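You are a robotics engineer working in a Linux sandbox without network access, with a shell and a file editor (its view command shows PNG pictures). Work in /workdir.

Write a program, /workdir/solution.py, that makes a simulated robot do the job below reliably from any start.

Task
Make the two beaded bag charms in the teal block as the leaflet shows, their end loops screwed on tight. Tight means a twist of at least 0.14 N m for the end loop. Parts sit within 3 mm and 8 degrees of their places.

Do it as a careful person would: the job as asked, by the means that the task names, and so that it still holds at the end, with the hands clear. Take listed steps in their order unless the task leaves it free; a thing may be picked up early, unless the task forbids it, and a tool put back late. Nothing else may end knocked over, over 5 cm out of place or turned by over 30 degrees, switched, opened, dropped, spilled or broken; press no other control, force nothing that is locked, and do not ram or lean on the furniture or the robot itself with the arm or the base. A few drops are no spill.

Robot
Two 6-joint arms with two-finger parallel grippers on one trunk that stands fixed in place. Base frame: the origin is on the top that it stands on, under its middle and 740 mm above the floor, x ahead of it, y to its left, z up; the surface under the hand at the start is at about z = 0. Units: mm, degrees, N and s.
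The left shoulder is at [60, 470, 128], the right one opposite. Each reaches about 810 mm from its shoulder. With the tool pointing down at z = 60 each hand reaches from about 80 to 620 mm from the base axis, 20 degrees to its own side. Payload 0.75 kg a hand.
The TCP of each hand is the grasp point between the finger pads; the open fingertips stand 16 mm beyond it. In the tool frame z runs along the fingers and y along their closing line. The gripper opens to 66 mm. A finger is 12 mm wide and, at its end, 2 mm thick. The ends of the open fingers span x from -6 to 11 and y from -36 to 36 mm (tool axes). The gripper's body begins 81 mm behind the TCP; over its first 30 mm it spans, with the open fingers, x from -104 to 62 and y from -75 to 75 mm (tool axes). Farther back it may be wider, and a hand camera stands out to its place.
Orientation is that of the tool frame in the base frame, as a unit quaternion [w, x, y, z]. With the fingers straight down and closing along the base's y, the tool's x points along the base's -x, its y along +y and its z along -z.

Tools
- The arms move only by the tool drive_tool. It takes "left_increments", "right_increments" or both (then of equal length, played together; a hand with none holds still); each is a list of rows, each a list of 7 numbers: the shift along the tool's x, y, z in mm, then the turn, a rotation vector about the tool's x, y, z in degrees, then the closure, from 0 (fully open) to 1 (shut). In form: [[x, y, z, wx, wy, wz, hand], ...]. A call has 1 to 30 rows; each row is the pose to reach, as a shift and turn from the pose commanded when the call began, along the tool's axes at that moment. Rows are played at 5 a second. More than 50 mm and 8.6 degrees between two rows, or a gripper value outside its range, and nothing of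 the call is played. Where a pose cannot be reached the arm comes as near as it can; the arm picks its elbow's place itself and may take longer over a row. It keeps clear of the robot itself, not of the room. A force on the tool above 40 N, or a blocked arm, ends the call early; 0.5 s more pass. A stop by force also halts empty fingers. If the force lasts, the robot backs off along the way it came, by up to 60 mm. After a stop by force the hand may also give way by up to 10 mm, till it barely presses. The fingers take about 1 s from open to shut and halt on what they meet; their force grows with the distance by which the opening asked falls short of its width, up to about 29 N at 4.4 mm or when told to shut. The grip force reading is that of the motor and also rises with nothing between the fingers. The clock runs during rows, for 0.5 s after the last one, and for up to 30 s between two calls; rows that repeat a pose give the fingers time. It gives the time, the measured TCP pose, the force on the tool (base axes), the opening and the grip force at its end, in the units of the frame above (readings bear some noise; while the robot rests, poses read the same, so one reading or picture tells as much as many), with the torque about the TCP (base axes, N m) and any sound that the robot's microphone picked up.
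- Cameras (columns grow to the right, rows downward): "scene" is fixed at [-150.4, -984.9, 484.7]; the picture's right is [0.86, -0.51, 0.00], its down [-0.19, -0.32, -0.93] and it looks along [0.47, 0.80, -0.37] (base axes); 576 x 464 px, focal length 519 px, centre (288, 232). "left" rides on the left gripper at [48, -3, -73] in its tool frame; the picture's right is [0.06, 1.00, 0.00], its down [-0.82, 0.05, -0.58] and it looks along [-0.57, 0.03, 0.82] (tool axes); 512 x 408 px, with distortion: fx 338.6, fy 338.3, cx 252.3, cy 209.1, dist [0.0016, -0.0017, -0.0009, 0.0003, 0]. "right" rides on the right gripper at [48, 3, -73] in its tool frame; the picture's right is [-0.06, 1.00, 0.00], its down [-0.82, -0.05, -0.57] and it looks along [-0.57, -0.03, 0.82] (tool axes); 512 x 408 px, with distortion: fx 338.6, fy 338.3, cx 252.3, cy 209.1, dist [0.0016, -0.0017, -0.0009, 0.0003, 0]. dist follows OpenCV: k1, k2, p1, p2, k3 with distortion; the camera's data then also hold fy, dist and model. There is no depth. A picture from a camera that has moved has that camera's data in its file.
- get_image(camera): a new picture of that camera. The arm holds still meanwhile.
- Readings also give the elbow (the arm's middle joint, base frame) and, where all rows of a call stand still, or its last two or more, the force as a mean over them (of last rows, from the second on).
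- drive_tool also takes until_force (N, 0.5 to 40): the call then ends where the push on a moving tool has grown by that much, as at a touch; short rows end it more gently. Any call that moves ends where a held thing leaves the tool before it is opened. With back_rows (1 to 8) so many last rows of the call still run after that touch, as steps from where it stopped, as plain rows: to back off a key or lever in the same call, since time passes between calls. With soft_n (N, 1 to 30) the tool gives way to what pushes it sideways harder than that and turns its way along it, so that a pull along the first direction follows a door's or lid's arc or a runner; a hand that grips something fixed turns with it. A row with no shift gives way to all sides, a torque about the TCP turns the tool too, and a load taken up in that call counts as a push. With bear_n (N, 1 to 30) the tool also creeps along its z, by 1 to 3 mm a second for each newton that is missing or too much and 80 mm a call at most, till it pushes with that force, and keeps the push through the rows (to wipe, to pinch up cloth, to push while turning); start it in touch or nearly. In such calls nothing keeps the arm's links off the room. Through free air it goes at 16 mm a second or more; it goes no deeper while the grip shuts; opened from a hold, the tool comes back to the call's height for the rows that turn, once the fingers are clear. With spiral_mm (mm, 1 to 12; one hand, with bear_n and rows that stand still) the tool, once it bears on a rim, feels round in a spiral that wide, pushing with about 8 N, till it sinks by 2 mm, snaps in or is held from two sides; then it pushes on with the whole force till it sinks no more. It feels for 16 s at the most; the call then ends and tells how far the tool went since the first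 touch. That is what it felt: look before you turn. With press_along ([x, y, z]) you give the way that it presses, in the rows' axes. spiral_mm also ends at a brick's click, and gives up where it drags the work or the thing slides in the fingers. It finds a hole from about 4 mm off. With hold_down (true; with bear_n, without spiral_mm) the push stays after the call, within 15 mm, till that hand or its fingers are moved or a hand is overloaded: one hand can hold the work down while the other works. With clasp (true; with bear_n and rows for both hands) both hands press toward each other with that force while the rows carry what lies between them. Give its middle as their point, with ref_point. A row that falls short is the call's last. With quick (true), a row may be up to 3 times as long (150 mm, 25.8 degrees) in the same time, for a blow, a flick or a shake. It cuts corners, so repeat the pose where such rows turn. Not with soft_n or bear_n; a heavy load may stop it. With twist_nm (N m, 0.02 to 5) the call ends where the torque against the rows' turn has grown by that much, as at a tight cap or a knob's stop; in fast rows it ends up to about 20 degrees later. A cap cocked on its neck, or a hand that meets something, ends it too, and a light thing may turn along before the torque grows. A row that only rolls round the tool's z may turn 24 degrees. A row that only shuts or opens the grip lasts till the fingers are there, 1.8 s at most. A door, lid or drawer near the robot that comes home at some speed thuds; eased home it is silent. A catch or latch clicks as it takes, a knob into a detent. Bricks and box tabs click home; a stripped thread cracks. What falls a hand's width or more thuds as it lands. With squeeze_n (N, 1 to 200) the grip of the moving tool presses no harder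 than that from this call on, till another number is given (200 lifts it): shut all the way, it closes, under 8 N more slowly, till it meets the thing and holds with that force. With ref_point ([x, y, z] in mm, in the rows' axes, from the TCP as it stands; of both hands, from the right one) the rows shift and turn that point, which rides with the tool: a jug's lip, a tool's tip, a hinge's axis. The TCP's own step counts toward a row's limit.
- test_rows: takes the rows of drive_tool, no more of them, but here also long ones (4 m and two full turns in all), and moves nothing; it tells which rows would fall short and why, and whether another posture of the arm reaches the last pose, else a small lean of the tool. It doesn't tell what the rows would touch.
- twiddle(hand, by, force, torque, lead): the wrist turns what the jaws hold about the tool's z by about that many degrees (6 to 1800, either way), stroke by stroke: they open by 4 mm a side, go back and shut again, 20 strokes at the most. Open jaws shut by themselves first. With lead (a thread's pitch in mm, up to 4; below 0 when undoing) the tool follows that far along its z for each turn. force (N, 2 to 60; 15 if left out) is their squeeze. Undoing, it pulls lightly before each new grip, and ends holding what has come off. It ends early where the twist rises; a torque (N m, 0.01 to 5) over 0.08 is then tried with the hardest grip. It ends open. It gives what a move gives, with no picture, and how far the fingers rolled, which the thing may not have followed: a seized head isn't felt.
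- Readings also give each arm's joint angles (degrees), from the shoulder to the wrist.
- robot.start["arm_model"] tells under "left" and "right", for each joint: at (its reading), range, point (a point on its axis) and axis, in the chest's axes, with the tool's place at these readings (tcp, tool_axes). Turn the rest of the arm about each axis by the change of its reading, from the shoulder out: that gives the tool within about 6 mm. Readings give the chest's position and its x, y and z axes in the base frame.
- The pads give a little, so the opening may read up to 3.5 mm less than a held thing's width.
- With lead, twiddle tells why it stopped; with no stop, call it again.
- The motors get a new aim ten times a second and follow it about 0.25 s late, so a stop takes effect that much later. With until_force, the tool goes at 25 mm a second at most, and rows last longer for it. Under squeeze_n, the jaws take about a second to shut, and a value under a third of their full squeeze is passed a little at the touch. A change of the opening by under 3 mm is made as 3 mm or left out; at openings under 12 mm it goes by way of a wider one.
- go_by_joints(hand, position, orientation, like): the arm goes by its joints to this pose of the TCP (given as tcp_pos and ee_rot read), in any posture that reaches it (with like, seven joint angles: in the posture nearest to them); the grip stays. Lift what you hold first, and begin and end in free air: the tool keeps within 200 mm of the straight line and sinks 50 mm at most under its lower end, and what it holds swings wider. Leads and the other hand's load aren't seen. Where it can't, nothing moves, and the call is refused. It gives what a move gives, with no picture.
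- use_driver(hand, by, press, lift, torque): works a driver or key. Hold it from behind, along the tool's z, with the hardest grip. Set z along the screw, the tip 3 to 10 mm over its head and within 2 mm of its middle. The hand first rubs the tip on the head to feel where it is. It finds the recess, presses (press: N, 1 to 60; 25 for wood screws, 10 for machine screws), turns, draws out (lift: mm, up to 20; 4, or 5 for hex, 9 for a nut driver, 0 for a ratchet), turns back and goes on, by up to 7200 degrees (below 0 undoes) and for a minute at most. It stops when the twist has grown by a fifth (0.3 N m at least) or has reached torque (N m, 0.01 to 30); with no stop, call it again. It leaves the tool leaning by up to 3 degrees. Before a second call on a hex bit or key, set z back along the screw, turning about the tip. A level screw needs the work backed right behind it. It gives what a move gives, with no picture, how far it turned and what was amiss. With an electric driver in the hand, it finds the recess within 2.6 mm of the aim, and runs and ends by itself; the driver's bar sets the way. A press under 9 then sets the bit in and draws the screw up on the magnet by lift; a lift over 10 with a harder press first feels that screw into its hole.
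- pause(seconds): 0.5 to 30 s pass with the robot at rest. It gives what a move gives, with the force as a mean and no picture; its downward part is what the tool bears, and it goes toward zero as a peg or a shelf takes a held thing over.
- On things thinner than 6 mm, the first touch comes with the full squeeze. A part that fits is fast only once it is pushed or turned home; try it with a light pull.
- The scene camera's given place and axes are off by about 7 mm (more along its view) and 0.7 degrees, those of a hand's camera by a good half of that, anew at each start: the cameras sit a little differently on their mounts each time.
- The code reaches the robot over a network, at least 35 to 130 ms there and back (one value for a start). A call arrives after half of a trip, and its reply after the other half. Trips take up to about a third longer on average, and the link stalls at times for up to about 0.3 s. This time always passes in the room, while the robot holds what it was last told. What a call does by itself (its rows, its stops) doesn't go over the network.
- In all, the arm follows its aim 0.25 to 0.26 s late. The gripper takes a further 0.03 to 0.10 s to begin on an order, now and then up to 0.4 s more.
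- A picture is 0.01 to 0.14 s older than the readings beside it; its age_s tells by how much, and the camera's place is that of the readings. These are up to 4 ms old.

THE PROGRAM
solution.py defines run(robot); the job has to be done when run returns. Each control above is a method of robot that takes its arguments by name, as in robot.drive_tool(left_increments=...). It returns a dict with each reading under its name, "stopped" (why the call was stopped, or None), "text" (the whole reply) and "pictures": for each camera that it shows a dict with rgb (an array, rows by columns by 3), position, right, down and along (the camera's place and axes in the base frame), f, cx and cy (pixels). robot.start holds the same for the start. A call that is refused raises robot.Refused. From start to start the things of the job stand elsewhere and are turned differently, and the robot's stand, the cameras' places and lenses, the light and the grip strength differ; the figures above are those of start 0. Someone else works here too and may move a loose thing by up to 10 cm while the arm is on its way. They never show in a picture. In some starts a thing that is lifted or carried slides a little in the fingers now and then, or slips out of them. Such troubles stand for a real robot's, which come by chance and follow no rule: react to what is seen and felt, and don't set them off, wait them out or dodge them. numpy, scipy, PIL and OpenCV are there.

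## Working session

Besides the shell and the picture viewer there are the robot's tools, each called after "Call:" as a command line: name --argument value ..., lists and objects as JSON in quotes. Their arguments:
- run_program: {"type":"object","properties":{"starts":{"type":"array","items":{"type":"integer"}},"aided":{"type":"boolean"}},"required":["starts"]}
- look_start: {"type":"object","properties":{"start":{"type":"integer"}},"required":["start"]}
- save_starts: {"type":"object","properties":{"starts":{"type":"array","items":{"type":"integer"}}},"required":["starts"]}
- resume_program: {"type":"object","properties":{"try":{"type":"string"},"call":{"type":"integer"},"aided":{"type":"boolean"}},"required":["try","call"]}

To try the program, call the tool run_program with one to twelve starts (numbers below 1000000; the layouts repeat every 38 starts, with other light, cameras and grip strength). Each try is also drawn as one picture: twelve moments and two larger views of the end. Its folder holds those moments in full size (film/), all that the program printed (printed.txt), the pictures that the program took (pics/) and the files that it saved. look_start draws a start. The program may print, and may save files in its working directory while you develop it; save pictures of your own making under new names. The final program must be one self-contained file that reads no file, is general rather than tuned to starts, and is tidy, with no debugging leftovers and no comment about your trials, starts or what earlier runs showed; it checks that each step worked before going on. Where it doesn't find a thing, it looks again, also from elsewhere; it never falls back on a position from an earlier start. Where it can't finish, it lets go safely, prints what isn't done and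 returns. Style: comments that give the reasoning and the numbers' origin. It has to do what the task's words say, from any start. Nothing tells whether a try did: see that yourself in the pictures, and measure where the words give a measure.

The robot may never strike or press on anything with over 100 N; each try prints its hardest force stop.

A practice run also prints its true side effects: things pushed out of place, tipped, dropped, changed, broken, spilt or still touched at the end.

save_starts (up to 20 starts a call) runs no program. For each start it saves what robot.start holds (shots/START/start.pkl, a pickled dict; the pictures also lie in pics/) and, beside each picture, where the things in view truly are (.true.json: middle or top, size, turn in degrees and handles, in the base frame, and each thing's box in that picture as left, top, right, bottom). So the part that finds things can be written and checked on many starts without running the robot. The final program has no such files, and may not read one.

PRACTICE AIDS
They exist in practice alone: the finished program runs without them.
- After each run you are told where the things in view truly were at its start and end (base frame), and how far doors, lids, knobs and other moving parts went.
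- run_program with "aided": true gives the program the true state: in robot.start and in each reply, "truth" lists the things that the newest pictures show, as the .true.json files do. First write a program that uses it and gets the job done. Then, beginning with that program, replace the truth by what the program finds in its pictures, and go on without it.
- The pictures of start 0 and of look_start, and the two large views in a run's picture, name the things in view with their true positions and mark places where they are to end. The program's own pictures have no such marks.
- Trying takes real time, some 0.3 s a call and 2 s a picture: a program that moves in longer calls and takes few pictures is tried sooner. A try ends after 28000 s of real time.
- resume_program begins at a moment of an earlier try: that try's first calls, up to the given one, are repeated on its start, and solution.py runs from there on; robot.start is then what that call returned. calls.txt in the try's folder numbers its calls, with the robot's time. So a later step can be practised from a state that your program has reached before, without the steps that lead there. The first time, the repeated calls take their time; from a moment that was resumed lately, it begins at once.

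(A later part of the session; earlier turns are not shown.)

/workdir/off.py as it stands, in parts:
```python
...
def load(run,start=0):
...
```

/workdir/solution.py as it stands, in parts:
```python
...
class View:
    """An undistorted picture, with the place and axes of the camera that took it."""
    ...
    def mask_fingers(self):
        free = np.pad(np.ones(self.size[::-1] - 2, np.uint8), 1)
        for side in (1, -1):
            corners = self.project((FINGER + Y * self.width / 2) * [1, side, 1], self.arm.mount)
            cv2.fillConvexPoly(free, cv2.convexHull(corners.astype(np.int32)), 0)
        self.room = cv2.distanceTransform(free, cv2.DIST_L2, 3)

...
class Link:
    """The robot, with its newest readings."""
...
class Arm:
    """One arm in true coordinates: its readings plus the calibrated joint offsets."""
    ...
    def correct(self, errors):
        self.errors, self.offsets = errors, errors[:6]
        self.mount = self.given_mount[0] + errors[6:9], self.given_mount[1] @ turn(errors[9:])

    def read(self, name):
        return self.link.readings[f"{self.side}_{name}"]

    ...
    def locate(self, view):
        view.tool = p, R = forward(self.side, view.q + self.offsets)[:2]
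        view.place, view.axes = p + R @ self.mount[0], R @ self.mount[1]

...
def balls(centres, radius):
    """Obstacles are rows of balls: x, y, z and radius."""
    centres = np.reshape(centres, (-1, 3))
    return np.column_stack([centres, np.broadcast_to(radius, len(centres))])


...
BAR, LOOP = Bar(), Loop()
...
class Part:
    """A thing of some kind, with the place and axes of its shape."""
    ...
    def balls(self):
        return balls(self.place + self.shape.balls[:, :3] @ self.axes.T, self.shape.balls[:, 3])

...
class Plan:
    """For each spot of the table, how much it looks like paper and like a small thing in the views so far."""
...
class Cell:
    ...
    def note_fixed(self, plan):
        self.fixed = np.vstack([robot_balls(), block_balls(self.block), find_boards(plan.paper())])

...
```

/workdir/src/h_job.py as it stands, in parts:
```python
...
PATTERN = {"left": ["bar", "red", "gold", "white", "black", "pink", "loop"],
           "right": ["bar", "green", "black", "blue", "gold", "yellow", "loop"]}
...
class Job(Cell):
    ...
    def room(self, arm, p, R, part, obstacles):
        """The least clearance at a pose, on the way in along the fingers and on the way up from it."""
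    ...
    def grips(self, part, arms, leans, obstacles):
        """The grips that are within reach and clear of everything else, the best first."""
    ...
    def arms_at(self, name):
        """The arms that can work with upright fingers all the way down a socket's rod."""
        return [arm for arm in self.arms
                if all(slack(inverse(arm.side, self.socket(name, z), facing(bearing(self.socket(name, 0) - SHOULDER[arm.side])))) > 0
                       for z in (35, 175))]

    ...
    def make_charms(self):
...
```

```bash
cd /workdir && cat src/f_find.py src/g_cell.py
```

```text
# ------------------------------------------------------------ finding things

# A plan of all the table that the arms reach: rows run along x, columns along y.
PLAN_STEP, PLAN_ORIGIN, PLAN_HEIGHT = 2.0, np.array([-100.0, -680.0]), 8.0
PLAN = np.stack([*(np.indices((420, 680)) * PLAN_STEP + PLAN_ORIGIN[:, None, None]),
                 np.full((420, 680), PLAN_HEIGHT)], axis=-1).astype(np.float32)
FAINT = 0.022               # change of colour per mm, as a share of the brightness, that half counts as an edge


def blur(image, sigma):
    return cv2.GaussianBlur(image, (0, 0), sigma)


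def edge_field(rgb, step):
    """Strength (0 to 1) of the edge at each pixel, and its direction as a doubled angle."""
    level = np.log(rgb + 25)
    gx, gy = (cv2.Sobel(level, -1, *order, scale=1 / (8 * step)) for order in ((1, 0), (0, 1)))
    xx, yy, xy = (gx * gx).mean(2), (gy * gy).mean(2), (gx * gy).mean(2)
    return np.dstack([xx + yy, xx - yy, 2 * xy]) / (xx + yy + FAINT ** 2)[..., None]


class Plan:
    """For each spot of the table, how much it looks like paper and like a small thing in the views so far."""

    def __init__(self, views=()):
        self.views = []
        self.votes, self.weights = np.zeros((2, 2) + PLAN.shape[:2])
        for view in views:
            self.add(view)

    def add(self, view):
        self.views.append(view)
        pixels, distance = view.project(PLAN), np.linalg.norm(PLAN - view.place, axis=2)
        shown = view.shows(pixels) & (distance < min(2 * view.place[2], 650))
        rgb = sample(view.rgb, pixels)
        r, g, b = np.moveaxis(rgb + 1, -1, 0)
        # Wood is tan. The mats are grey and 0.9 to 1.2 times as bright, paper 1.2 to 1.9 times.
        # Other colours are things or print, and have no vote.
        wood = shown & (np.abs(b / r - 0.56) < 0.12) & (np.abs(g / r - 0.8) < 0.1)
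        brightness = g / (np.median(g[wood]) if wood.any() else 140)
        grey = (np.abs(b / r - 0.92) < 0.16) & (brightness > 0.75)
        paper = grey * np.clip((brightness - 1.12) / 0.25, 0, 1)
        # A small thing has edges in all directions; grain or a mat's rim has them in one.
        field = blur(edge_field(rgb, PLAN_STEP) * shown[..., None], 7 / PLAN_STEP)
        weight = ndimage.binary_erosion(shown, iterations=4) * (300 / distance) ** 2
        weights = np.array([weight * (wood | grey), weight])
        self.votes += weights * [paper, field[..., 0] - np.hypot(field[..., 1], field[..., 2])]
        self.weights += weights

    def paper(self):
        return blur(self.votes[0], 2) / (blur(self.weights[0], 2) + 1e-3) > 0.45

    def spots(self):
        """Places that look like a small thing, the likeliest first. Parts reach 0.4 to 0.7."""
        likeness = blur(self.votes[1] / (self.weights[1] + 1e-3), 3)
        tops = (likeness > 0.28) & (likeness == ndimage.maximum_filter(likeness, 11))
        return PLAN[tops][np.argsort(-likeness[tops])].astype(float)


BOARD_HEIGHT, BOARD_DEPTH, BOARD_SLOPE = 265.0, 193.0, 0.5      # the leaflet's and the card's stands lean 27 degrees


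def find_boards(paper):
    """Balls that fill the stands whose lower edges bound the paper toward the robot."""
    mask = ndimage.binary_opening(ndimage.binary_closing(paper, np.ones((15, 15))), iterations=5)
    found = [np.zeros((0, 4))]
    edges = []  # DEV
    for contour in cv2.findContours(mask.astype(np.uint8), cv2.RETR_EXTERNAL, cv2.CHAIN_APPROX_NONE)[0]:
        corners = cv2.approxPolyDP(contour, 4, True)[:, 0, ::-1] * PLAN_STEP + PLAN_ORIGIN
        for a, b in zip(corners, np.roll(corners, -1, axis=0)):
            a, b = at_height(a, 0), at_height(b, 0)
            back = unit(np.cross(Z, b - a))
            if norm(b - a) > 70 and back[0] > 0.68 and cv2.contourArea(contour) > 1500:
                edges.append((a, b))  # DEV
                front = np.linspace(a, b, int(norm(b - a) / 18) + 2)
                for z in np.arange(10, BOARD_HEIGHT, 18):
                    found += [balls(front + Z * z + back * depth, 14)
                              for depth in np.arange(BOARD_SLOPE * z + 13, BOARD_DEPTH - z / 6, 36)]
    find_boards.edges = edges  # DEV
    return np.vstack(found)


class Patch:
    """The edges round a spot in one view, enlarged to a fixed scale, for trying shapes on them."""
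    SCALE, HALF = 1.25, 140

    def __init__(self, view, spot):
        self.view, self.middle, self.zoom = view, view.project(spot), self.SCALE / view.scale(spot)
        pixels = (np.indices((2 * self.HALF,) * 2).T - self.HALF) / self.zoom + self.middle
        rgb = sample(blur(view.rgb, 0.5 / self.zoom) if self.zoom < 0.8 else view.rgb, pixels)
        field = edge_field(rgb, 1 / self.SCALE)
        # An edge point scores up to 0.7 on an edge of its own direction and loses 0.3 without one.
        field[..., 0] = -0.3
        self.field = blur(field * view.shows(pixels)[..., None], 0.7).astype(np.float32).reshape(-1, 3)

    def match(self, part, reach):
        """The best score of the part's edges within `reach` mm, and the pixel of its place there."""
        points, outward = part.edges(self.view)
        pixels = self.view.project(part.place + points)
        nx, ny = unit(self.view.project(part.place + points + 0.2 * outward) - pixels).T
        at = np.round((pixels - self.middle) * self.zoom).astype(int)
        spacing = np.sort(np.linalg.norm(pixels[:, None] - pixels, axis=2), axis=1)[:, 1:3].mean(1)
        lengths = spacing * self.zoom / self.SCALE * (np.abs(at).max(1) < self.HALF - reach * self.SCALE - 1)
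        steps = int(reach * self.SCALE)
        shifts = np.indices((2 * steps + 1,) * 2).reshape(2, -1).T - steps
        index = ((at + self.HALF) @ [1, 2 * self.HALF] + (shifts @ [1, 2 * self.HALF])[:, None]) % len(self.field)
        pattern = np.column_stack([np.ones_like(nx), nx * nx - ny * ny, 2 * nx * ny]) * lengths[:, None]
        scores = self.field[index].reshape(len(shifts), -1) @ pattern.ravel()
        return scores.max(), self.view.project(part.place) + shifts[scores.argmax()] / self.zoom


def postures(shape, fallen):
    """The ways that a shape may rest: as it is laid out, or any way after a fall."""
    upright = [turn(Z * yaw) for yaw in range(0, shape.period, 10)]
    if isinstance(shape, Bead):
        tipped = [lying(yaw, tilt) for tilt, full in ((30, 360), (60, 360), (90, 180)) for yaw in range(0, full, 20)]
    else:
        tipped = [lying(yaw) for yaw in range(0, 360, 4 if shape is BAR else 12)]
    return upright + tipped if fallen else tipped if shape is LOOP else upright


def recognise(views, spot, kinds, fallen=False, reach=8, floor=0.0):
    """The part that best explains a spot in these views, its score, and its pixel in each view.

    The score is roughly 0.6 for each mm of matching edge: 25 to 80 for a part, under 12 for clutter.
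    """
    patches, best = [Patch(view, spot) for view in views], (-np.inf, None, None)
    for shape in {SHAPES[kind] for kind in kinds}:
        alike = [kind for kind in kinds if SHAPES[kind] is shape]
        # A lying loop's middle is halfway between its barrel and its ring.
        trials = [Part.resting(alike[0], spot - axes[:, 2] * 9 * (shape is LOOP), axes, floor)
                  for axes in postures(shape, fallen)]
        matches = [[patch.match(trial, reach) for patch in patches] for trial in trials]
        scores = [np.mean([m[0] for m in row]) - 2 * (fallen and trial.tilt() > 0) for row, trial in zip(matches, trials)]
        trial, pixels = trials[np.argmax(scores)], [m[1] for m in matches[np.argmax(scores)]]
        places = [view.on_level(pixel, trial.place[2]) for view, pixel in zip(views, pixels)]
        for kind in alike:
            off = np.median([Part(kind, place, trial.axes).off_colour(view) for view, place in zip(views, places)])
            score = max(scores) - 70 * max(off - 0.2, 0)
            if score > best[0]:
                best = score, Part(kind, np.median(places, axis=0), trial.axes), pixels
    return best


# ------------------------------------------------- getting about and looking

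LOOKOUT = 310.0             # a height at which the fingers pass over the stands
TABLE = np.array([[x, y, PLAN_HEIGHT] for x in range(-60, 660, 25) for y in range(-600, 601, 25)])


class GiveUp(Exception):
    """The job cannot go on."""


class Cell:
    """The two arms and what is known of their surroundings."""

    def __init__(self, robot):
        self.link = Link(robot)
        self.arms = [Arm(self.link, side) for side in SHOULDER]
        self.active = None                          # the arm that is not parked
        self.block, self.fixed = None, robot_balls()
        self.loose, self.stacks = [], {name: [] for name in SOCKET_Y}
        self.views = []                             # those that the calibration rests on

    def obstacles(self, but=None):
        parts = self.loose + self.stacks["left"] + self.stacks["right"]
        return np.vstack([self.fixed] + [part.balls() for part in parts if part is not but])

    def travel(self, arm, p, R, hold=1):
        """Go to a pose by the lowest route that keeps well clear, with the other arm parked."""
        if self.active not in (None, arm):
            self.park(self.active)
        self.active = arm
        obstacles, width = self.obstacles(), max(arm.read("width"), OPENING * (1 - arm.closure))
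        start, goal = arm.joints() + arm.offsets, inverse(arm.side, p, R)

        def lifted(q, height):
            place, axes = forward(arm.side, q)[:2]
            if place[2] > height - 10:
                return q
            return np.clip(inverse(arm.side, at_height(place, height), axes), LOWEST, HIGHEST)

        def risk(route):
            # A degree of a joint moves the hand's farthest corner by about these mm.
            steps = [q for a, b in zip(route, route[1:])
                     for q in np.linspace(a, b, int(np.abs(b - a) @ [8, 8, 6, 3, 3, 2] / 20) + 1, endpoint=False)]
            return sum(max(35 - clearance(arm.side, q, width, obstacles), 0) ** 3 for q in steps)

        routes = [[start, lifted(start, height), lifted(goal, height), goal] for height in (0, 110, 170, 240, LOOKOUT)]
        route = routes[np.argmin([risk(route) + 3000 * i for i, route in enumerate(routes)])]
        for before, q in zip(route, route[1:]):
            if q is not before:
                arm.glide(q - arm.offsets, hold=hold if q is goal else 0)

    def park(self, arm):
        side = np.sign(SHOULDER[arm.side][1])
        self.travel(arm, np.array([250, side * 430, LOOKOUT]), facing(-side * 15), hold=0)
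        self.active = None

    def look_from(self, arm, p, R):
        self.travel(arm, p, R, hold=2)
        return arm.look()

    def lookouts(self, arm):
        """High poses of an arm, each with its joint angles and the table spots that it shows."""
        found, side = [], np.sign(SHOULDER[arm.side][1])
        for x, y, yaw in itertools.product((130, 220, 310, 400, 490), (20, 140, 260, 380, 500), range(0, 360, 45)):
            p, R = np.array([x, side * y, LOOKOUT]), facing(yaw, 8)
            q = inverse(arm.side, p, R)
            if (slack(q) > 3 and norm((p - SHOULDER[arm.side])[:2]) > 190
                    and clearance(arm.side, q, OPENING, robot_balls()) > 45):
                camera = p + R @ arm.mount[0], R @ arm.mount[1]
                distance = np.linalg.norm(TABLE - camera[0], axis=1)
                shown = arm.lens.shows(arm.lens.project(TABLE, camera), 22) & (distance < 600)
                found.append((arm, p, R, q, shown * np.minimum(450 / distance, 1)))
        return found

    def scan(self, arms, interest):
        """Views from the lookouts that show the most of what is still of interest, one by one."""
        options = [option for arm in arms for option in self.lookouts(arm)]
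        while options:
            effort = [np.abs(q - arm.joints()).max() + 200 * (arm is not self.active) for arm, _, _, q, _ in options]
            gains = np.array([option[4] for option in options]) @ interest
            arm, p, R, _, shown = options.pop(np.argmax(gains / (600 + np.array(effort))))
            arm.closure = 0.0
            interest *= 1 - 0.7 * shown
            yield self.look_from(arm, p, R)

    def aim_camera(self, arm, target, R, distance, row):
        """The TCP place at which the target shows at this distance, on this row of the picture."""
        ray = unit(np.array([0, (row - arm.lens.centre[1]) / arm.lens.focal[1], 1]))
        return target - R @ (arm.mount[0] + arm.mount[1] @ ray * distance)

    def recalibrate(self, marks=()):
        """Calibrate, find the block afresh in every view that can show it, and calibrate again."""
        self.block = calibrate(self.arms, self.views, self.block, marks)
        for view in self.views:
            view.sighting = None
            if view.scale(at_height(self.block, BLOCK_TOP)) > 0.55:
                sight_block(view, self.block, (14, 8, 4, 2, 2))
        self.block = calibrate(self.arms, self.views, self.block, marks)
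        note("calibration", self.block, sum(bool(v.sighting) for v in self.views), len(marks), np.abs(calibrate.fit.fun).max())  # DEV

    def survey(self):
        """Find the block, calibrate both arms on it, and find the stands."""
        for arm in self.arms:
            p, R = arm.pose()
            arm.line(at_height(p, LOOKOUT), R, hold=0)
            self.park(arm)
            arm.anchor()
        interest = np.exp(-np.linalg.norm((TABLE[:, :2] - [270, -40]) / [350, 480], axis=1) ** 4)
        guesses = []
        for arm in self.arms:
            own = interest * np.clip(0.6 + TABLE[:, 1] * np.sign(SHOULDER[arm.side][1]) / 400, 0.1, 1)
            views = []
            for view in self.scan([arm], own):
                views.append(view)
                guess = rough_block(view)
                if guess is not None:
                    sight_block(view, guess, (20, 12, 8, 4, 2, 2))
                    guesses += [guess] * bool(view.sighting)
                if len(views) >= 5:
                    if any(view.sighting for view in views):
                        break
                    middle = np.median(guesses, axis=0)[:2] if guesses else [270, -40]
                    own += np.exp(-np.linalg.norm((TABLE[:, :2] - middle) / (90 if guesses else 200), axis=1) ** 2)
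                if len(views) == 20:
                    raise GiveUp("the teal block was not found")
            arm.fingertips = see_fingertips(views)
            self.views += views
        self.block = np.median(guesses, axis=0)
        self.recalibrate()
        self.note_fixed(Plan(self.views))
        for arm in self.arms[::-1]:
            self.study_block(arm)
            arm.fingertips = see_fingertips([view for view in self.views if view.arm is arm])
        self.recalibrate()

    def note_fixed(self, plan):
        self.fixed = np.vstack([robot_balls(), block_balls(self.block), find_boards(plan.paper())])

    def study_block(self, arm):
        """Four close views of the block with the wrist turned and bent in different ways."""
        middle, side = at_height(self.block, BLOCK_TOP), np.sign(SHOULDER[arm.side][1])
        outward, taken = bearing(middle - SHOULDER[arm.side]), 0
        for yaw, lean, distance in ((-90, 0, 225), (-40, 25, 240), (0, 0, 215), (60, 0, 230), (-45, 5, 220),
                                    (30, 25, 240), (-15, 15, 290), (0, 35, 260), (20, 10, 260)):
            R = facing(outward + side * yaw, lean)
            p = self.aim_camera(arm, middle, R, distance, 125)
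            q = inverse(arm.side, p, R)
            if taken < 4 and slack(q) > 0 and clearance(arm.side, q, OPENING, self.fixed) > 30:
                # Until the parts are known, the fingers stay above the height of a standing bar.
                self.views.append(self.look_from(arm, at_height(p, max(p[2], 145)), R))
                taken += 1

    def identify(self, plan, wanted, near, radius, fallen, least):
        """Move the wanted kinds that show in `least` views of the plan to the loose parts; gives their marks."""
        found, known = [], self.obstacles()
        for spot in plan.spots():
            beyond = norm((spot - near)[:2]) - radius
            views = [v for v in plan.views if v.scale(spot) > 0.5 and v.shows(v.project(spot), 16 * v.scale(spot))]
            if beyond < 120 and len(views) >= least and gaps(known, [spot])[0] > 6:
                views = sorted(views, key=lambda view: -view.scale(spot))[:8]
                score, part, _ = recognise(views[:5], spot, set(wanted), fallen)
                found.append((score - 0.2 * max(beyond, 0), part, views))
        marks = []
        for score, part, views in sorted(found, key=lambda entry: -entry[0]):
            if score > 16 and part.kind in wanted and gaps(self.obstacles(), [part.place])[0] > 2:
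                note("found", part.kind, part.place, round(part.tilt()), round(score), len(views))  # DEV
                wanted.remove(part.kind)
                self.loose.append(part)
                matches = [(view, *Patch(view, part.place).match(part, 6)) for view in views]
                marks.append((part, [(view, pixel) for view, own, pixel in matches if own > 0.5 * score]))
        return marks

    def search(self, wanted, near, radius, fallen, views=(), most=16):
        """Look round `near`, then ever farther, until all the wanted kinds are among the loose parts."""
        plan, marks = Plan(views), []
        distance = np.linalg.norm((TABLE - near)[:, :2], axis=1)
        interest = (np.exp(-(distance / radius) ** 4) + 0.03 * np.exp(-distance / 300)) * (gaps(self.fixed, TABLE) > 8)
        for view in views:
            interest *= 1 - 0.7 * view.shows(view.project(TABLE), 22) * (np.linalg.norm(TABLE - view.place, axis=1) < 600)
        scan = self.scan(self.arms, interest)
        for count in range(most + 1):
            if count:
                plan.add(next(scan))
            if not fallen:
                self.note_fixed(plan)
            if count % 2 == 0 and plan.views:
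                marks += self.identify(plan, wanted, near, radius + 25 * count * fallen, fallen, 2 if count < 8 else 1)
            if not wanted:
                break
        return plan.views, marks

    def take_stock(self, kinds):
        """Find all the parts, and refine the calibration with them, over the whole table."""
        wanted = list(kinds)
        self.views, marks = self.search(wanted, at_height(self.block, 0), 430, False, self.views)
        self.recalibrate([(part.place[2], rays) for part, rays in marks if len(rays) > 1])
        self.note_fixed(Plan(self.views))
        for part, rays in marks:
            if rays:
                part.place = np.mean([view.on_level(pixel, part.place[2]) for view, pixel in rays], axis=0)
```

```bash
cd /workdir && cat src/h_job.py
```

```text
# ------------------------------------------------------------------ the job

# The leaflet's steps: both bars, then the beads layer by layer, then both end loops.
PATTERN = {"left": ["bar", "red", "gold", "white", "black", "pink", "loop"],
           "right": ["bar", "green", "black", "blue", "gold", "yellow", "loop"]}
SOCKET_FLOOR = 14.0
LEANS = (-42, 52)           # beyond these the camera or the housing opposite it meets the table
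TIPS = np.array([[TIP_FAR, 0, TIP_Z], [TIP_NEAR, 0, TIP_Z]])
PITCH = 0.75
TIGHT = 0.2                 # the reading that stands for well over 0.14 N m: the wrist's friction adds about 0.04


def opening_for(part):
    return part.shape.width + 17


def back_off(part):
    """How far behind its grip the hand stops to look: its fingers are then above the part."""
    return 112 if part.shape is BAR and part.tilt() < 45 else 60


def above_floor(p, R, floor):
    """The TCP place, raised if need be so that the fingertips stay 1 mm above the floor."""
    return at_height(p, max(p[2], floor + 1 - np.min(TIPS @ R[2])))


def righted(R, part):
    """The tool axes nearest to R that hold this part, given in tool axes, upright."""
    axis = R @ part.axes[:, 2]
    axis *= np.sign(axis[2])
    return turn(unit(np.cross(axis, Z)) * np.degrees(np.arccos(min(axis[2], 1)))) @ R


class Grip:
    """One way to take a resting part: the pads are upright, and close across its axis."""

    def __init__(self, arm, part, yaw, lean):
        self.arm, self.part, self.yaw, self.lean = arm, part, yaw, lean
        self.R = facing(yaw, lean)
        point = part.shape.grip if lean == 0 and part.tilt() < 12 else np.array([PAD_X, 0, 13])
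        self.p = above_floor(part.place - self.R @ point, self.R, 0.0)
        # How the part leans, counted like the tool's lean.
        axis = part.axes[:, 2] * (np.sign(part.axes[2, 2] + 1e-6) if isinstance(part.shape, Bead) else 1)
        self.tipped = np.degrees(np.arctan2(-axis @ heading(yaw), axis[2])) if part.tilt() > 12 else 0.0

    def standing_lean(self):
        """The lean at which the hand sets the part down upright, or None."""
        for tipped in [self.tipped] + [self.tipped - 180 * np.sign(self.tipped)] * isinstance(self.part.shape, Bead):
            if LEANS[0] <= self.lean - tipped <= LEANS[1]:
                return self.lean - tipped
        return None


class Job(Cell):
    def __init__(self, robot):
        super().__init__(robot)
        self.tips = {}                              # each rod's tip as each arm last saw it

    def socket(self, name, z):
        return block_points(self.block, [0, SOCKET_Y[name], z])

    # ---- planning

    def room(self, arm, p, R, part, obstacles):
        """The least clearance at a pose, on the way in along the fingers and on the way up from it."""
        least = 25.0
        for way in (0 * Z, -R[:, 2] * back_off(part), -R[:, 2] * back_off(part) / 2, -R[:, 2] * 15, Z * 35):
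            q = inverse(arm.side, p + way, R)
            least = min(least, clearance(arm.side, q, opening_for(part), obstacles)) if slack(q) > 0 else -99
            if least < 0:
                break
        return least

    def grips(self, part, arms, leans, obstacles):
        """The grips that are within reach and clear of everything else, the best first."""
        if part.tilt() < 12:
            yaws = bearing(part.axes[:, 0]) + np.array(part.shape.grip_yaws)
        else:
            yaws = bearing(part.axes[:, 2]) + np.array([0, 180])
        if part.shape is BAR:
            obstacles = np.vstack([obstacles, part.balls()[4:]])
        found = []
        for arm in arms:
            now = arm.joints()
            for yaw, lean in itertools.product(yaws, leans):
                grip = Grip(arm, part, yaw, lean)
                room = self.room(arm, grip.p, grip.R, part, obstacles)
                if room > 4:
                    q = inverse(arm.side, grip.p, grip.R)
                    # Room counts most, then an easy posture and a short way.
                    grip.cost = (100 / room + max(10 - slack(q), 0) / 3 + abs(lean) / 20 + abs(q[5]) / 100
                                 + np.abs(q - now).max() / 100 + (arm is not self.active))
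                    found.append(grip)
        return sorted(found, key=lambda grip: grip.cost)

    def arms_at(self, name):
        """The arms that can work with upright fingers all the way down a socket's rod."""
        return [arm for arm in self.arms
                if all(slack(inverse(arm.side, self.socket(name, z), facing(bearing(self.socket(name, 0) - SHOULDER[arm.side])))) > 0
                       for z in (35, 175))]

    def plan_move(self, part, arms, goal):
        """A grip and a pose in which to set the part down, so that one of `arms` can then take it upright.

        Where no grip can stand it up, it is first laid down at a place and heading where one can.
        """
        obstacles = self.obstacles(part)
        leans = (0, 15, -15, 30, -30, 45) if part.tilt() < 12 else (0, 25, -20, 50, -40)
        grips = self.grips(part, self.arms, leans, obstacles)
        standing = [grip for grip in grips if grip.standing_lean() is not None]
        for grip, lean in [(g, g.standing_lean()) for g in standing[:4]] + [(g, g.lean) for g in grips[:3]]:
            pose = self.plan_rest(grip.arm, part.relative(grip.p, grip.R), lean, arms, goal, obstacles)
            if pose:
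                return grip, pose
        raise Trouble(f"no way to move the {part.kind}")

    def resting_pose(self, held, spot, R):
        p = Part.resting(held.kind, spot, R @ held.axes).place - R @ held.place
        return above_floor(p, R, -1.0), R

    def plan_rest(self, arm, held, lean, arms, goal, obstacles):
        """A pose with this lean that sets a held part on a free spot near `goal`, ready for the next grip."""
        spots = TABLE[np.linalg.norm((TABLE - at_height(self.block, 0))[:, :2], axis=1) < 330]
        spots = spots[spots[:, 0] > 60]
        free = gaps(obstacles, spots)
        order = np.argsort(np.linalg.norm(spots - goal, axis=1) - 4 * np.minimum(free, 70))
        for spot in spots[order][free[order] > 35][:150]:
            outward = bearing(spot - SHOULDER[arm.side])
            for yaw in (90, -90, 60, -60, 120, -120, 0, 30, -30):
                p, R = self.resting_pose(held, spot, facing(outward + yaw, lean))
                if self.room(arm, p, R, held.carried(p, R), obstacles) > 9 and slack(inverse(arm.side, p, R)) > 5:
                    part = held.carried(p, R)
                    if part.tilt() < 12:
                        following = self.grips(part, arms, (0,), obstacles)
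                    else:
                        following = [grip for grip in self.grips(part, self.arms, (50, -40), obstacles)
                                     if grip.standing_lean() is not None and grip.cost < 16]
                    if following:
                        return p, R
        return None

    # ---- taking and setting down

    def find_again(self, part, view):
        """Correct a part's pose from a close view; tells whether it is there."""
        for fallen in (False, True):
            if fallen or part.tilt() < 12 or part.shape is LOOP:
                fallen = fallen or (part.shape is LOOP and part.tilt() < 12)
                middle = part.place + part.axes[:, 2] * 9 * (part.shape is LOOP)
                score, seen, _ = recognise([view], middle, [part.kind], fallen, 14)
                tipping = 0.1 if seen.tilt() == 0 else 12 if isinstance(part.shape, Bead) else 2
                frame = turn(Z * bearing(seen.axes[:, 0]))
                match = seen.fit(view, (5, 3, 2), (3, 3, 0.1, tipping, 12 if seen.tilt() else 0.1, 8), frame)
                note("again", part.kind, seen.place, seen.place - part.place, round(seen.tilt()), round(score), round(match, 2), round(seen.off_colour(view), 2))  # DEV
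                keep("hover", view, seen)  # DEV
                if score > 15 and match > 0.5:
                    part.place, part.axes = seen.place, seen.axes
                    return True
        return False

    def look_for(self, part, near):
        """Search for a part that is not where it should be."""
        if part in self.loose:
            self.loose.remove(part)
        self.search([part.kind], near, 130, True)

    def hover(self, grip):
        """Look at the part from behind the grip; gives the same grip on the part as seen, or None if it has to be planned anew."""
        part, before = grip.part, Part(grip.part.kind, grip.part.place, grip.part.axes)
        grip.arm.closure = 1 - opening_for(part) / OPENING
        view = self.look_from(grip.arm, grip.p - grip.R[:, 2] * back_off(part), grip.R)
        if not self.find_again(part, view):
            self.look_for(part, part.place)
            return None
        if norm(part.place - before.place) > 14 or abs(part.tilt() - before.tilt()) > 15:
            return None
        if part.tilt() > 12:
            swing = wrap(bearing(part.axes[:, 2]) - grip.yaw, 180)
        else:
            swing = min(wrap(bearing(part.axes[:, 0]) + np.array(part.shape.grip_yaws) - grip.yaw), key=abs)
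        grip = Grip(grip.arm, part, grip.yaw + swing, grip.lean)
        return grip if abs(swing) < 20 and self.room(grip.arm, grip.p, grip.R, part, self.obstacles(part)) > 2 else None

    def take(self, grip):
        arm, part, p, R = grip.arm, grip.part, grip.p, grip.R
        arm.line(p - R[:, 2] * (back_off(part) - 22), R, hold=0)
        arm.line(p - R[:, 2] * 10, R, free=True, hold=0)
        arm.line(p, R, step=5)
        note("down", part.kind, arm.pose()[0] - p)  # DEV
        if arm.pose()[0][2] > p[2] + 4:
            raise Trouble(f"the fingers met something at the {part.kind}")
        arm.set_opening(0)
        width = arm.read("width")
        note("gripped", width, arm.read("gripper_force"))  # DEV
        if not part.shape.width - 3.5 < width < part.shape.width + 1.5:
            raise Trouble(f"the {part.kind} is not in the fingers as it should be")
        # The pads have centred the part and turned it to face them.
        arm.held = part.relative(*arm.pose())
        arm.held.place[1] = 0
        arm.held.axes = R.T @ part.axes
        self.loose.remove(part)
        keep("gripped", arm.look(), arm.held.carried(*arm.pose()))  # DEV
        arm.line(p + Z * 35, R, hold=0)

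    def check_held(self, arm, view=None):
        """Make sure that the part is still in the fingers, and see how it sits there now."""
        held = arm.held
        if arm.read("width") < 3:
            raise Trouble(f"the {held.kind} slipped out")
        if view is not None:
            part = held.carried(*view.tool)
            match = part.fit(view, (8, 5, 3, 2), (2, 0.3, 1, 0.5, 4, 2), view.tool[1])
            arm.held = part.relative(*view.tool)
            note("held", held.kind, held.place, arm.held.place - held.place, turn_of(arm.held.axes @ held.axes.T), round(match, 2))  # DEV
            keep("held", view, part)  # DEV

    def set_down(self, arm, p, R):
        spot = p + R @ arm.held.place
        self.travel(arm, p + Z * 35, R, hold=2)
        self.check_held(arm, arm.look())
        p, R = self.resting_pose(arm.held, spot, R)
        arm.line(p + Z * 8, R, free=True, hold=0)
        arm.line(p - Z, R, step=4)
        note("set down", arm.pose()[0] - p)  # DEV
        part = arm.held.carried(*arm.pose())
        part = Part.resting(part.kind, part.place, part.axes)
        arm.held = None
        self.loose.append(part)
        arm.set_opening(opening_for(part))
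        arm.line(p - R[:, 2] * back_off(part) if part.shape is BAR else p + Z * 45, R, hold=0)

    def fetch(self, kind, name):
        """Get a part of this kind upright into the upright fingers of an arm that reaches the socket."""
        arms, goal = self.arms_at(name), self.socket(name, 0)
        if not arms:
            raise GiveUp("the block is out of reach")
        for _ in range(12):
            alike = [part for part in self.loose if part.kind == kind]
            if not alike:
                self.search([kind], goal, 400, True)
                if not any(part.kind == kind for part in self.loose):
                    raise GiveUp(f"no {kind} was found")
                continue
            # Of two alike, each bar gets the one on its own side.
            part = max(alike, key=lambda part: part.place[1] * SOCKET_Y[name])
            direct = self.grips(part, arms, (0,), self.obstacles(part)) if part.tilt() < 12 else []
            grip, rest = (direct[0], None) if direct else self.plan_move(part, arms, goal)
            note("fetch", kind, name, grip.arm.side, part.place, round(grip.yaw), grip.lean, round(grip.cost, 1), rest and rest[0])  # DEV
            grip = self.hover(grip)
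            if grip:
                self.take(grip)
                if not rest:
                    return grip.arm
                self.set_down(grip.arm, *rest)
        raise Trouble(f"the {kind} could not be taken")

    # ---- the three ways of putting a part in its place

    def working_axes(self, arm, name, yaws, heights, roll=None):
        """Of these headings, the clearest for upright work over a socket, with little rolling or a given roll."""
        others = [part.balls() for part in self.loose + sum((s for n, s in self.stacks.items() if n != name), [])]
        obstacles = np.vstack([self.fixed[self.fixed[:, 2] > BLOCK_TOP]] + others)

        def cost(yaw):
            poses = [inverse(arm.side, self.socket(name, z), facing(yaw)) for z in heights]
            room = min(clearance(arm.side, q, 36, obstacles) for q in poses)
            turning = abs(poses[0][5] - (arm.joints()[5] if roll is None else roll))
            return 100 * (abs(poses[0][5]) > 150) + max(20 - room, 0) + turning / 60

        return facing(min(yaws, key=cost))

    def seat(self, arm, name):
        """Put the held bar into its socket.

        It has only half a millimetre of play, so it goes in tipped, one corner first,
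        is pushed into the socket's corner, and is straightened on its way down.
        """
        R = self.working_axes(arm, name, self.block[2] + np.arange(0, 360, 90), (40, 100))
        view = self.look_from(arm, self.socket(name, BLOCK_TOP + 9 + 50) - R @ arm.held.place, R)
        self.check_held(arm, view)
        place, axes = view.place, view.axes
        if fit_block(view, self.block, [n for n in SOCKET_Y if not self.stacks[n]], (12, 8, 4, 2, 2), (3, 0.3)) is None:
            note("no block fit", fit_block.share)  # DEV
        mouth = place + axes @ view.axes.T @ (self.socket(name, BLOCK_TOP) - view.place)
        square = turn(Z * (self.block[2] + turn_of(axes @ view.axes.T)[2]))
        note("mouth", mouth - self.socket(name, BLOCK_TOP), turn_of(axes @ view.axes.T))  # DEV
        view.place, view.axes = place, axes
        held = arm.held
        R = righted(R, held)
        R = turn(Z * wrap(bearing(square[:, 0]) - bearing(R @ held.axes[:, 0]), 90)) @ R
        diagonal = square @ [1, 1, 0]
        tipped = turn(unit(np.cross(Z, diagonal)) * 10) @ R
        corner = held.place + R.T @ (10 * diagonal - 9 * Z)

        def tipped_at(inset, height):
            return mouth + diagonal * (SOCKET_HALF - inset) + Z * height - tipped @ corner

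        arm.line(tipped_at(2.3, 12), tipped, free=True, hold=0)
        arm.line(tipped_at(2.3, -4), tipped, step=4)
        note("corner", arm.pose()[0] - tipped_at(2.3, 0))  # DEV
        arm.line(tipped_at(-1.8, -4.5), tipped, step=1.2)
        note("swept", arm.pose()[0] - tipped_at(0, 0))  # DEV
        seated = at_height(mouth, mouth[2] - BLOCK_TOP + SOCKET_FLOOR + 9) - R @ held.place
        arm.line(seated + Z * 4, R, step=1.5, hold=0)
        arm.line(seated - Z * 0.5, R, step=2)
        note("seated", arm.pose()[0] - seated)  # DEV
        if arm.pose()[0][2] > seated[2] + 4:
            raise Trouble("the bar did not enter its socket")
        self.let_go(arm, name, Part("bar", self.socket(name, SOCKET_FLOOR + 9), square))

    def let_go(self, arm, name, part):
        """Open the fingers, rise off the rod, and see that the part sits in its place."""
        arm.held = None
        self.stacks[name].append(part)
        p, R = arm.pose()
        arm.set_opening(part.shape.width + 12)
        arm.line(at_height(p, 160), R, hold=2)
        view = arm.look()
        score, seen, _ = recognise([view], part.place, [part.kind], False, 6, part.place[2] - part.shape.height / 2)
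        note("placed", part.kind, seen.place - part.place, round(score), round(seen.off_colour(view), 2))  # DEV
        keep("placed", view, seen)  # DEV

    def over_tip(self, arm, name, R, miss):
        """Bring the mouth of the held part's hole just above the rod's tip; gives the pose at which they meet."""
        tip = self.tips.get((arm, name), self.socket(name, SOCKET_FLOOR + 9 + BAR.TIP))
        lower = Z * arm.held.shape.height / 2
        view = self.look_from(arm, tip + lower + Z * 38 - R @ arm.held.place, R)
        self.check_held(arm, view)
        rod = Part("rod", tip - Z * BAR.TIP, np.eye(3))
        rod.place = view.on_level(Patch(view, tip).match(rod, 3)[1], rod.place[2]) if False else rod.place
        match = rod.fit(view, (8, 5, 3, 2), (1.5, 1.5, 0.05, 0.05, 0.05, 0.05))
        note("rod", R.T @ (rod.place + Z * BAR.TIP - tip), round(match, 2))  # DEV
        keep("rod", view, rod)  # DEV
        tip = rod.place + Z * BAR.TIP
        if arm.held.carried(*view.tool).tilt() > 4:
            R = righted(R, arm.held)
        meeting = tip + lower - R @ (arm.held.place + miss)
        arm.line(meeting + Z * 10, R, step=12, free=True, hold=0)
        arm.line(meeting + Z * 3, R, step=4)
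        first = arm.pose()[0] - meeting  # DEV
        arm.settle(meeting)
        note("over", first, arm.pose()[0] - meeting)  # DEV
        p, R = arm.pose()
        return at_height(p, meeting[2]), R

    def thread(self, arm, name):
        """Lead the held bead down its rod, onto what is already there."""
        kind, shape, top = arm.held.kind, arm.held.shape, self.stacks[name][-1]
        level = top.place[2] + top.shape.height / 2
        axes = self.working_axes(arm, name, range(0, 360, 15), (level + 16, 170))
        for miss in MISSES:
            p, R = self.over_tip(arm, name, axes, np.array([*miss, 0]))
            arm.line(p - Z * 5.5, R, step=3)
            note("entry", miss, arm.pose()[0] - p)  # DEV
            if arm.pose()[0][2] < p[2] - 3:
                break
            arm.line(p + Z * 10, R, hold=0)
        else:
            raise Trouble(f"the {kind} bead did not go onto its rod")
        bottom = p - Z * (SOCKET_FLOOR + 9 + BAR.TIP - level - 0.8)
        arm.line(bottom, R, step=12)
        note("bottom", arm.pose()[0] - bottom)  # DEV
        self.let_go(arm, name, Part(kind, self.socket(name, level + shape.height / 2), np.eye(3)))

    def screw(self, arm, name):
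        """Start the held loop on its thread and turn it until it is tight."""
        axes = self.working_axes(arm, name, range(0, 360, 15), (120, 170), roll=-110)
        for miss in MISSES:
            p, R = self.over_tip(arm, name, axes, np.array([*miss, 0]))
            arm.line(p - Z * 6, R, step=3)
            touch = arm.pose()[0][2]
            arm.line(p - Z * 7, turn(-Z * 100) @ R, hold=0)
            arm.line(p - Z * 7, turn(-Z * 200) @ R)
            note("started", miss, touch - p[2], arm.pose()[0] - p)  # DEV
            if arm.pose()[0][2] < p[2] - 3:
                break
            arm.line(p + Z * 12, arm.pose()[1], hold=0)
        else:
            raise Trouble("the end loop did not catch its thread")
        arm.held = None
        p, R = arm.pose()
        arm.set_opening(24)
        arm.line(p + Z * 0.5, R)
        for _ in range(2):
            reply = self.link.call("twiddle", hand=arm.side, by=1800, force=20, torque=0.16, lead=PITCH)
            note("twiddle", [l for l in reply["text"].split("\n") if not l.startswith(("left_", "right_", "chest", "t:"))], arm.pose()[0] - p)  # DEV
            if reply["stopped"]:
                break
        arm.closure = 1 - arm.read("width") / OPENING
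        arm.anchor()
        arm.set_opening(0)
        for _ in range(8):
            arm.play([arm.aimed() + np.eye(6)[5] * 2], hold=2)
            note("twist", arm.read("torque"), arm.read("width"), arm.joints()[5])  # DEV
            if arm.read("torque")[2] > TIGHT:
                break
        self.let_go(arm, name, Part("loop", self.socket(name, 111), np.eye(3)))

    # ---- the whole

    def recover(self):
        """After a trouble: get clear, and have the part on the table at a known place."""
        arm = self.active
        p, R = arm.pose()
        if arm.held is None:
            arm.set_opening(max(arm.read("width") + 12, 36))
        arm.line(p + Z * 40, R)
        if arm.held is not None and arm.read("width") < 3:
            lost, arm.held = arm.held, None
            self.look_for(lost, p)
        elif arm.held is not None:
            lean = np.degrees(np.arcsin(R[2, 0]))
            rest = self.plan_rest(arm, arm.held, -lean, self.arms, p, self.obstacles())
            if rest is None:
                raise GiveUp(f"there is no free spot for the {arm.held.kind}")
            self.set_down(arm, *rest)

    def put(self, kind, name):
        for _ in range(6):
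            try:
                arm = self.fetch(kind, name)
                {"bar": self.seat, "loop": self.screw}.get(kind, self.thread)(arm, name)
                return
            except Trouble as trouble:
                note("TROUBLE", trouble)  # DEV
                self.recover()
        raise GiveUp(f"the {kind} could not be put in its place")

    def make_charms(self):
        self.survey()
        self.take_stock(PATTERN["left"] + PATTERN["right"])
        for layer in zip(*PATTERN.values()):
            for kind, name in zip(layer, PATTERN):
                self.put(kind, name)
        self.park(self.active)


MISSES = ((0, 0), (1.3, 0), (-1.3, 0), (0, 1.3), (0, -1.3), (2.6, 0), (-2.6, 0))
```

```bash
cd /workdir && cat dev.py off.py mont.py && cat runs/016_start0/notes.txt | cut -c1-220 && ls runs/016_start0
```

```text
# ---- dev helpers
import pickle, time, traceback
np.set_printoptions(precision=1, suppress=True, linewidth=200)
CALLS=[0]; KEPT=[]; NOTES=[]; JOB=[]; RAW={}
_call=Link.call
def _logged(self,name,**a):
    r=_call(self,name,**a); CALLS[0]+=1
    if name=='get_image': RAW['last']=(r['pictures'][a['camera']],r.get('truth'),CALLS[0])
    return r
Link.call=_logged
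_look=Arm.look
def _look2(self):
    v=_look(self); v.raw=RAW['last']; RAW.setdefault('all',[]).append(v); return v
Arm.look=_look2
def note(*a):
    t=JOB[0].link.readings['t'] if JOB else 0
    NOTES.append(' '.join(map(str,(CALLS[0],'%.0f'%t)+a))); open('notes.txt','a').write(NOTES[-1]+'\n')
def keep(tag,view,part): KEPT.append((tag,view.raw[2],part.kind,part.place.copy(),part.axes.copy()))
def save(job):
    views=[dict(picture=v.raw[0],truth=v.raw[1],call=v.raw[2],q=v.q,side=v.arm.side,width=v.width) for v in RAW.get('all',[])]
    for v in views: v['picture']=dict(v['picture']); v['picture']['rgb']=cv2.imencode('.jpg',v['picture']['rgb'],[cv2.IMWRITE_JPEG_QUALITY,97,cv2.IMWRITE_JPEG_SAMPLING_FACTOR,cv2.IMWRITE_JPEG_SAMPLING_FACTOR_444])[1]
    pickle.dump(dict(views=views,kept=KEPT,errors=[a.errors for a in job.arms],block=job.block,start=job.link.robot.start),open('log.pkl','wb'))
def run(robot):
    job=Job(robot); JOB.append(job)
    try: job.make_charms(); print('done')
    except Exception as e: note(traceback.format_exc()); print('FAILED',repr(e))
    finally:
        print('troubles:',[n for n in NOTES if 'TROUBLE' in n]); save(job)
import glob,pickle,time,json,sys
for f in sorted(glob.glob('/workdir/src/[a-y]*.py')): exec(open(f).read())
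np.set_printoptions(precision=2,suppress=True,linewidth=170)
from mont import mont
def load(run,start=0):
    D=pickle.load(open(f'runs/{run}/log.pkl','rb'))
    class Rb: pass
    Rb.start=D.get('start') or pickle.load(open(f'shots/{start}/start.pkl','rb'))
    link=Link(Rb); arms={s:Arm(link,s) for s in('left','right')}
    for a,(o,m) in zip(arms.values(),D['cal']): a.offsets,a.mount=o,m
    V=[]
    for i,(n,k,r) in enumerate(D['log']):
        if 'left_tcp_pos' in r: link.readings=r
        if n=='get_image' and k['camera']!='scene':
            a=arms[k['camera']]; v=View(r['pictures'][a.side],a.joints()); a.locate(v); v.side=a.side; v.arm=a; v.width=a.read('width'); v.mask_fingers(); v.r=link.readings; v.truth=r.get('truth'); v.i=i; v.poses={s:b.pose() for s,b in arms.items()}; V.append(v)
    return D,arms,V
def bgr(v): return np.clip(v.rgb[...,::-1],0,255).astype(np.uint8).copy()
def ortho(v,o,a,b,ra,rb,k,grid=20,gamma=1):
    g=np.meshgrid(np.arange(*ra,1/k),np.arange(*rb,1/k)); P=o+g[0][...,None]*a+g[1][...,None]*b
    im=(255*(np.clip(sample(v.rgb,v.project(P))[...,::-1],0,255)/255)**gamma).astype(np.uint8).copy()
    for t in range(ra[0],ra[1],grid): x=int((t-ra[0])*k); cv2.line(im,(x,0),(x,12 if grid<10 else 9999),(0,255,0),1); cv2.putText(im,str(t),(x+2,22),0,0.4,(0,0,255))
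    for t in range(rb[0],rb[1],grid): y=int((t-rb[0])*k); cv2.line(im,(0,y),(12 if grid<10 else 9999,y),(0,255,0),1); cv2.putText(im,str(t),(14,y+4),0,0.4,(0,0,255))
    return im
def crop(v,part,half=22,size=300,draw=True):
    c=v.project(part.place); k=size/2/(half*v.scale(part.place))
    M=np.array([[k,0,size/2-k*c[0]],[0,k,size/2-k*c[1]]]); im=cv2.warpAffine(bgr(v),M,(size,size),flags=cv2.INTER_CUBIC)
    if draw:
        for u in (v.project(part.place+part.edges(v)[0])-c)*k+size/2: cv2.circle(im,(int(u[0]*4),int(u[1]*4)),5,(0,255,0) if part.kind!='green' else (0,0,255),-1,cv2.LINE_AA,2)
    return im
def loadcal(s):
    D,arms,V=load(f'015_start{s}'); A=list(arms.values()); E,b,T=pickle.load(open('tmp/cal15.pkl','rb'))[s]
    for a,e in zip(A,E): a.correct(e); a.fingertips=see_fingertips([v for v in V if v.arm is a])
    for v in V: v.arm.locate(v); v.mask_fingers()
    return A,V,b,T
import sys, cv2, numpy as np
def mont(files, cols, out, scale=1.0, labels=None):
    ims=[cv2.imread(f) if isinstance(f,str) else f for f in files]
    h=max(i.shape[0] for i in ims); w=max(i.shape[1] for i in ims)
    rows=(len(ims)+cols-1)//cols
    M=np.zeros((rows*h,cols*w,3),np.uint8)
    for k,i in enumerate(ims):
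        i=i.copy()
        if labels: cv2.putText(i,str(labels[k]),(4,16),0,0.5,(0,255,255),1,cv2.LINE_AA)
        M[k//cols*h:k//cols*h+i.shape[0],k%cols*w:k%cols*w+i.shape[1]]=i
    if scale!=1: M=cv2.resize(M,None,fx=scale,fy=scale,interpolation=cv2.INTER_AREA if scale<1 else cv2.INTER_CUBIC)
    cv2.imwrite(out,M)
if __name__=='__main__':
    out,cols,scale=sys.argv[1],int(sys.argv[2]),float(sys.argv[3])
    mont(sys.argv[4:],cols,out,scale,[ '/'.join(f.split('/')[-3::2]) for f in sys.argv[4:]])
28 47 calibration [263.5 -92.2  -0.7] 9 0 1.6655810370170856
45 78 calibration [263.6 -91.6  -0.6] 17 0 2.225103437557138
45 78 found bar [ 395.1 -179.     9. ] 0 71 8
45 78 found bar [224.9 105.4   9. ] 0 56 8
45 78 found red [176.5 -37.3   9. ] 0 52 8
45 78 found blue [229.6 202.    9. ] 0 50 6
45 78 found black [169.4 124.4   4.5] 0 48 7
45 78 found black [ 361.9 -312.4    4.5] 0 44 4
45 78 found pink [ 373.4 -100.7    7.5] 0 41 8
45 78 found loop [ 350.5 -196.6    8. ] 90 40 8
45 78 found green [ 277.  -347.7    7.5] 0 40 5
45 78 found gold [  95.9 -314.4    4.5] 0 39 4
45 78 found yellow [  87.2 -138.3   10. ] 0 38 3
45 78 found gold [ 178.6 -279.5    4.5] 0 38 5
45 78 found white [284.6 164.8  10. ] 0 32 7
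45 78 found loop [ 242.9 -268.4    8. ] 90 24 7
45 78 calibration [263.5 -91.4  -0.6] 17 14 5.425134346403679
45 78 TROUBLE no way to move the bar
47 110 TROUBLE no way to move the bar
49 143 TROUBLE no way to move the bar
51 175 TROUBLE no way to move the bar
53 207 TROUBLE no way to move the bar
55 239 TROUBLE no way to move the bar
57 271 Traceback (most recent call last):
  File "solution.py", line 1634, in run
    try: job.make_charms(); print('done')
         ~~~~~~~~~~~~~~~^^
  File "solution.py", line 1604, in make_charms
    self.put(kind, name)
    ~~~~~~~~^^^^^^^^^^^^
  File "solution.py", line 1597, in put
    raise GiveUp(f"the {kind} could not be put in its place")
<run_path>.GiveUp: the bar could not be put in its place

calls.txt
film
film.png
log.pkl
notes.txt
pics
printed.txt
solution.py
```

```bash
cd /workdir && python3 - <<'E'
import re
s=open('src/h_job.py').read()
s=s.replace('''        if part.shape is BAR:
            obstacles = np.vstack([obstacles, part.balls()[4:]])
        found = []
''','''        # A bar's own rod fits between upright fingers, but may meet a leaning hand.
        with_rod = np.vstack([obstacles, part.balls()[4:]])
        found = []
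''')
s=s.replace("room = self.room(arm, grip.p, grip.R, part, obstacles)\n                if room > 4","room = self.room(arm, grip.p, grip.R, part, with_rod if lean else obstacles)\n                if room > 4")
open('src/h_job.py','w').write(s)
E
cat >> off.py <<'E'
def load2(run):
    """new log format -> job (calibrated), views by call number, D"""
    D=pickle.load(open(f'runs/{run}/log.pkl','rb'))
    class Rb: pass
    Rb.start=D['start']; job=Job(Rb); job.block=D['block']
    for a,e in zip(job.arms,D['errors']): a.correct(e); a.lens.mask_fingers()
    V={}
    for d in D['views']:
        pic=dict(d['picture']); pic['rgb']=cv2.imdecode(pic['rgb'],1)
        a=job.arms[d['side']=='right']; v=View(pic,d['q']); v.arm=a; v.width=d['width']; a.locate(v); v.mask_fingers(); v.truth=d['truth']; v.call=d['call']; V[d['call']]=v
    return job,V,D
def note(*a): print(*a)
def keep(*a): pass
E
cat > dev.py <<'E'

# ---- dev helpers
import pickle, time, traceback, os
np.set_printoptions(precision=1, suppress=True, linewidth=200)
CALLS=[0]; KEPT=[]; NOTES=[]; JOB=[]; RAW={}; STATES={}; TRACE=[]
RESUME=None
_call=Link.call
def _logged(self,name,**a):
    r=_call(self,name,**a); CALLS[0]+=1
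    if name=='get_image': RAW['last']=(r['pictures'][a['camera']],r.get('truth'),CALLS[0])
    else: TRACE.append((CALLS[0],name,{k:v for k,v in r.items() if k not in('pictures','text','truth')},[(x.aim) for x in JOB[0].arms]))
    return r
Link.call=_logged
_look=Arm.look
def _look2(self):
    v=_look(self); v.raw=RAW['last']; RAW.setdefault('all',[]).append(v); return v
Arm.look=_look2
def note(*a):
    t=JOB[0].link.readings['t'] if JOB else 0
    NOTES.append(' '.join(map(str,(CALLS[0],'%.0f'%t)+a))); open('notes.txt','a').write(NOTES[-1]+'\n')
def keep(tag,view,part): KEPT.append((tag,view.raw[2],part.kind,part.place.copy(),part.axes.copy()))
def _p(p): return p and (p.kind,p.place.copy(),p.axes.copy())
def state(job):
    return dict(block=job.block,fixed=job.fixed,loose=[_p(p) for p in job.loose],stacks={n:[_p(p) for p in s] for n,s in job.stacks.items()},
      active=job.active and job.active.side,arms=[dict(errors=a.errors,lag=a.lag.copy(),aim=a.aim,closure=a.closure,held=_p(a.held),fingertips=a.fingertips,open_width=a.open_width,given_mount=a.given_mount) for a in job.arms],
      tips={k:np.copy(v) for k,v in job.tips.items()})
def restore(job,S):
    job.block,job.fixed=S['block'],S['fixed']; job.loose=[Part(*p) for p in S['loose']]; job.stacks={n:[Part(*p) for p in s] for n,s in S['stacks'].items()}
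    job.active=S['active'] and job.arms[S['active']=='right']; job.tips=dict(S['tips'])
    for a,d in zip(job.arms,S['arms']):
        a.__dict__.update(d); a.held=d['held'] and Part(*d['held']); a.correct(a.errors); a.lens.width=a.open_width; a.lens.mask_fingers()
_put=Job.put
def _put2(self,kind,name):
    if len(self.stacks[name])>PATTERN[name].index(kind): return
    STATES[CALLS[0]]=state(self); note('== PUT',kind,name); _put(self,kind,name)
Job.put=_put2
def save(job):
    views=[dict(picture=v.raw[0],truth=v.raw[1],call=v.raw[2],q=v.q,side=v.arm.side,width=v.width) for v in RAW.get('all',[])]
    for v in views: v['picture']=dict(v['picture']); v['picture']['rgb']=cv2.imencode('.jpg',v['picture']['rgb'],[cv2.IMWRITE_JPEG_QUALITY,97,cv2.IMWRITE_JPEG_SAMPLING_FACTOR,cv2.IMWRITE_JPEG_SAMPLING_FACTOR_444])[1]
    pickle.dump(dict(views=views,kept=KEPT,errors=[a.errors for a in job.arms],block=job.block,start=RAW.get('start') or job.link.robot.start,states=STATES,trace=TRACE,end=state(job)),open('log.pkl','wb'))
class _Rb:
    def __init__(s,robot,start): s._r=robot; s.start=start; s.Refused=robot.Refused
    def __getattr__(s,n): return getattr(s._r,n)
def run(robot):
    if RESUME:
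        D=pickle.load(open(f'/workdir/runs/{RESUME[0]}/log.pkl','rb')); RAW['start']=D['start']
        job=Job(_Rb(robot,D['start'])); job.link.readings=robot.start; restore(job,D['states'][RESUME[1]]); CALLS[0]=RESUME[1]
        job.survey=lambda:None; job.take_stock=lambda k:None
    else: job=Job(robot)
    JOB.append(job)
    try: job.make_charms(); print('done',CALLS[0])
    except Exception as e: note(traceback.format_exc()); print('FAILED',repr(e))
    finally:
        print('troubles:',[n for n in NOTES if 'TROUBLE' in n]); save(job)
E
cat > build.sh <<'E'
#!/bin/bash
# ./build.sh dev [RUN CALL] | ./build.sh final
if [ "$1" = final ]; then cat src/*.py | grep -v '# DEV$' > solution.py
else cat src/*.py dev.py > solution.py; [ -n "$2" ] && sed -i "s/^RESUME=None/RESUME=('$2',$3)/" solution.py; fi
python3 -m py_compile solution.py
E
cat > t1.py <<'E'
from off import *
job,V,D=load2('016_start0')
job.views=list(V.values()); job.note_fixed(Plan(job.views))
job.loose=[Part('bar',[224.9,105.4,9],np.eye(3))]
t=time.time(); print([a.side for a in job.arms_at('left')],[a.side for a in job.arms_at('right')])
G=job.grips(job.loose[0],job.arms,(0,),job.obstacles(job.loose[0])); print([(g.arm.side,g.yaw,round(g.cost,1)) for g in G],time.time()-t)
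E
python3 t1.py; ./build.sh dev
```

```text
['right'] ['right']
[('left', np.float64(270.0), np.float64(6.0)), ('left', np.float64(0.0), np.float64(6.0)), ('left', np.float64(90.0), np.float64(7.6)), ('left', np.float64(180.0), np.float64(7.8))] 0.010147809982299805
```

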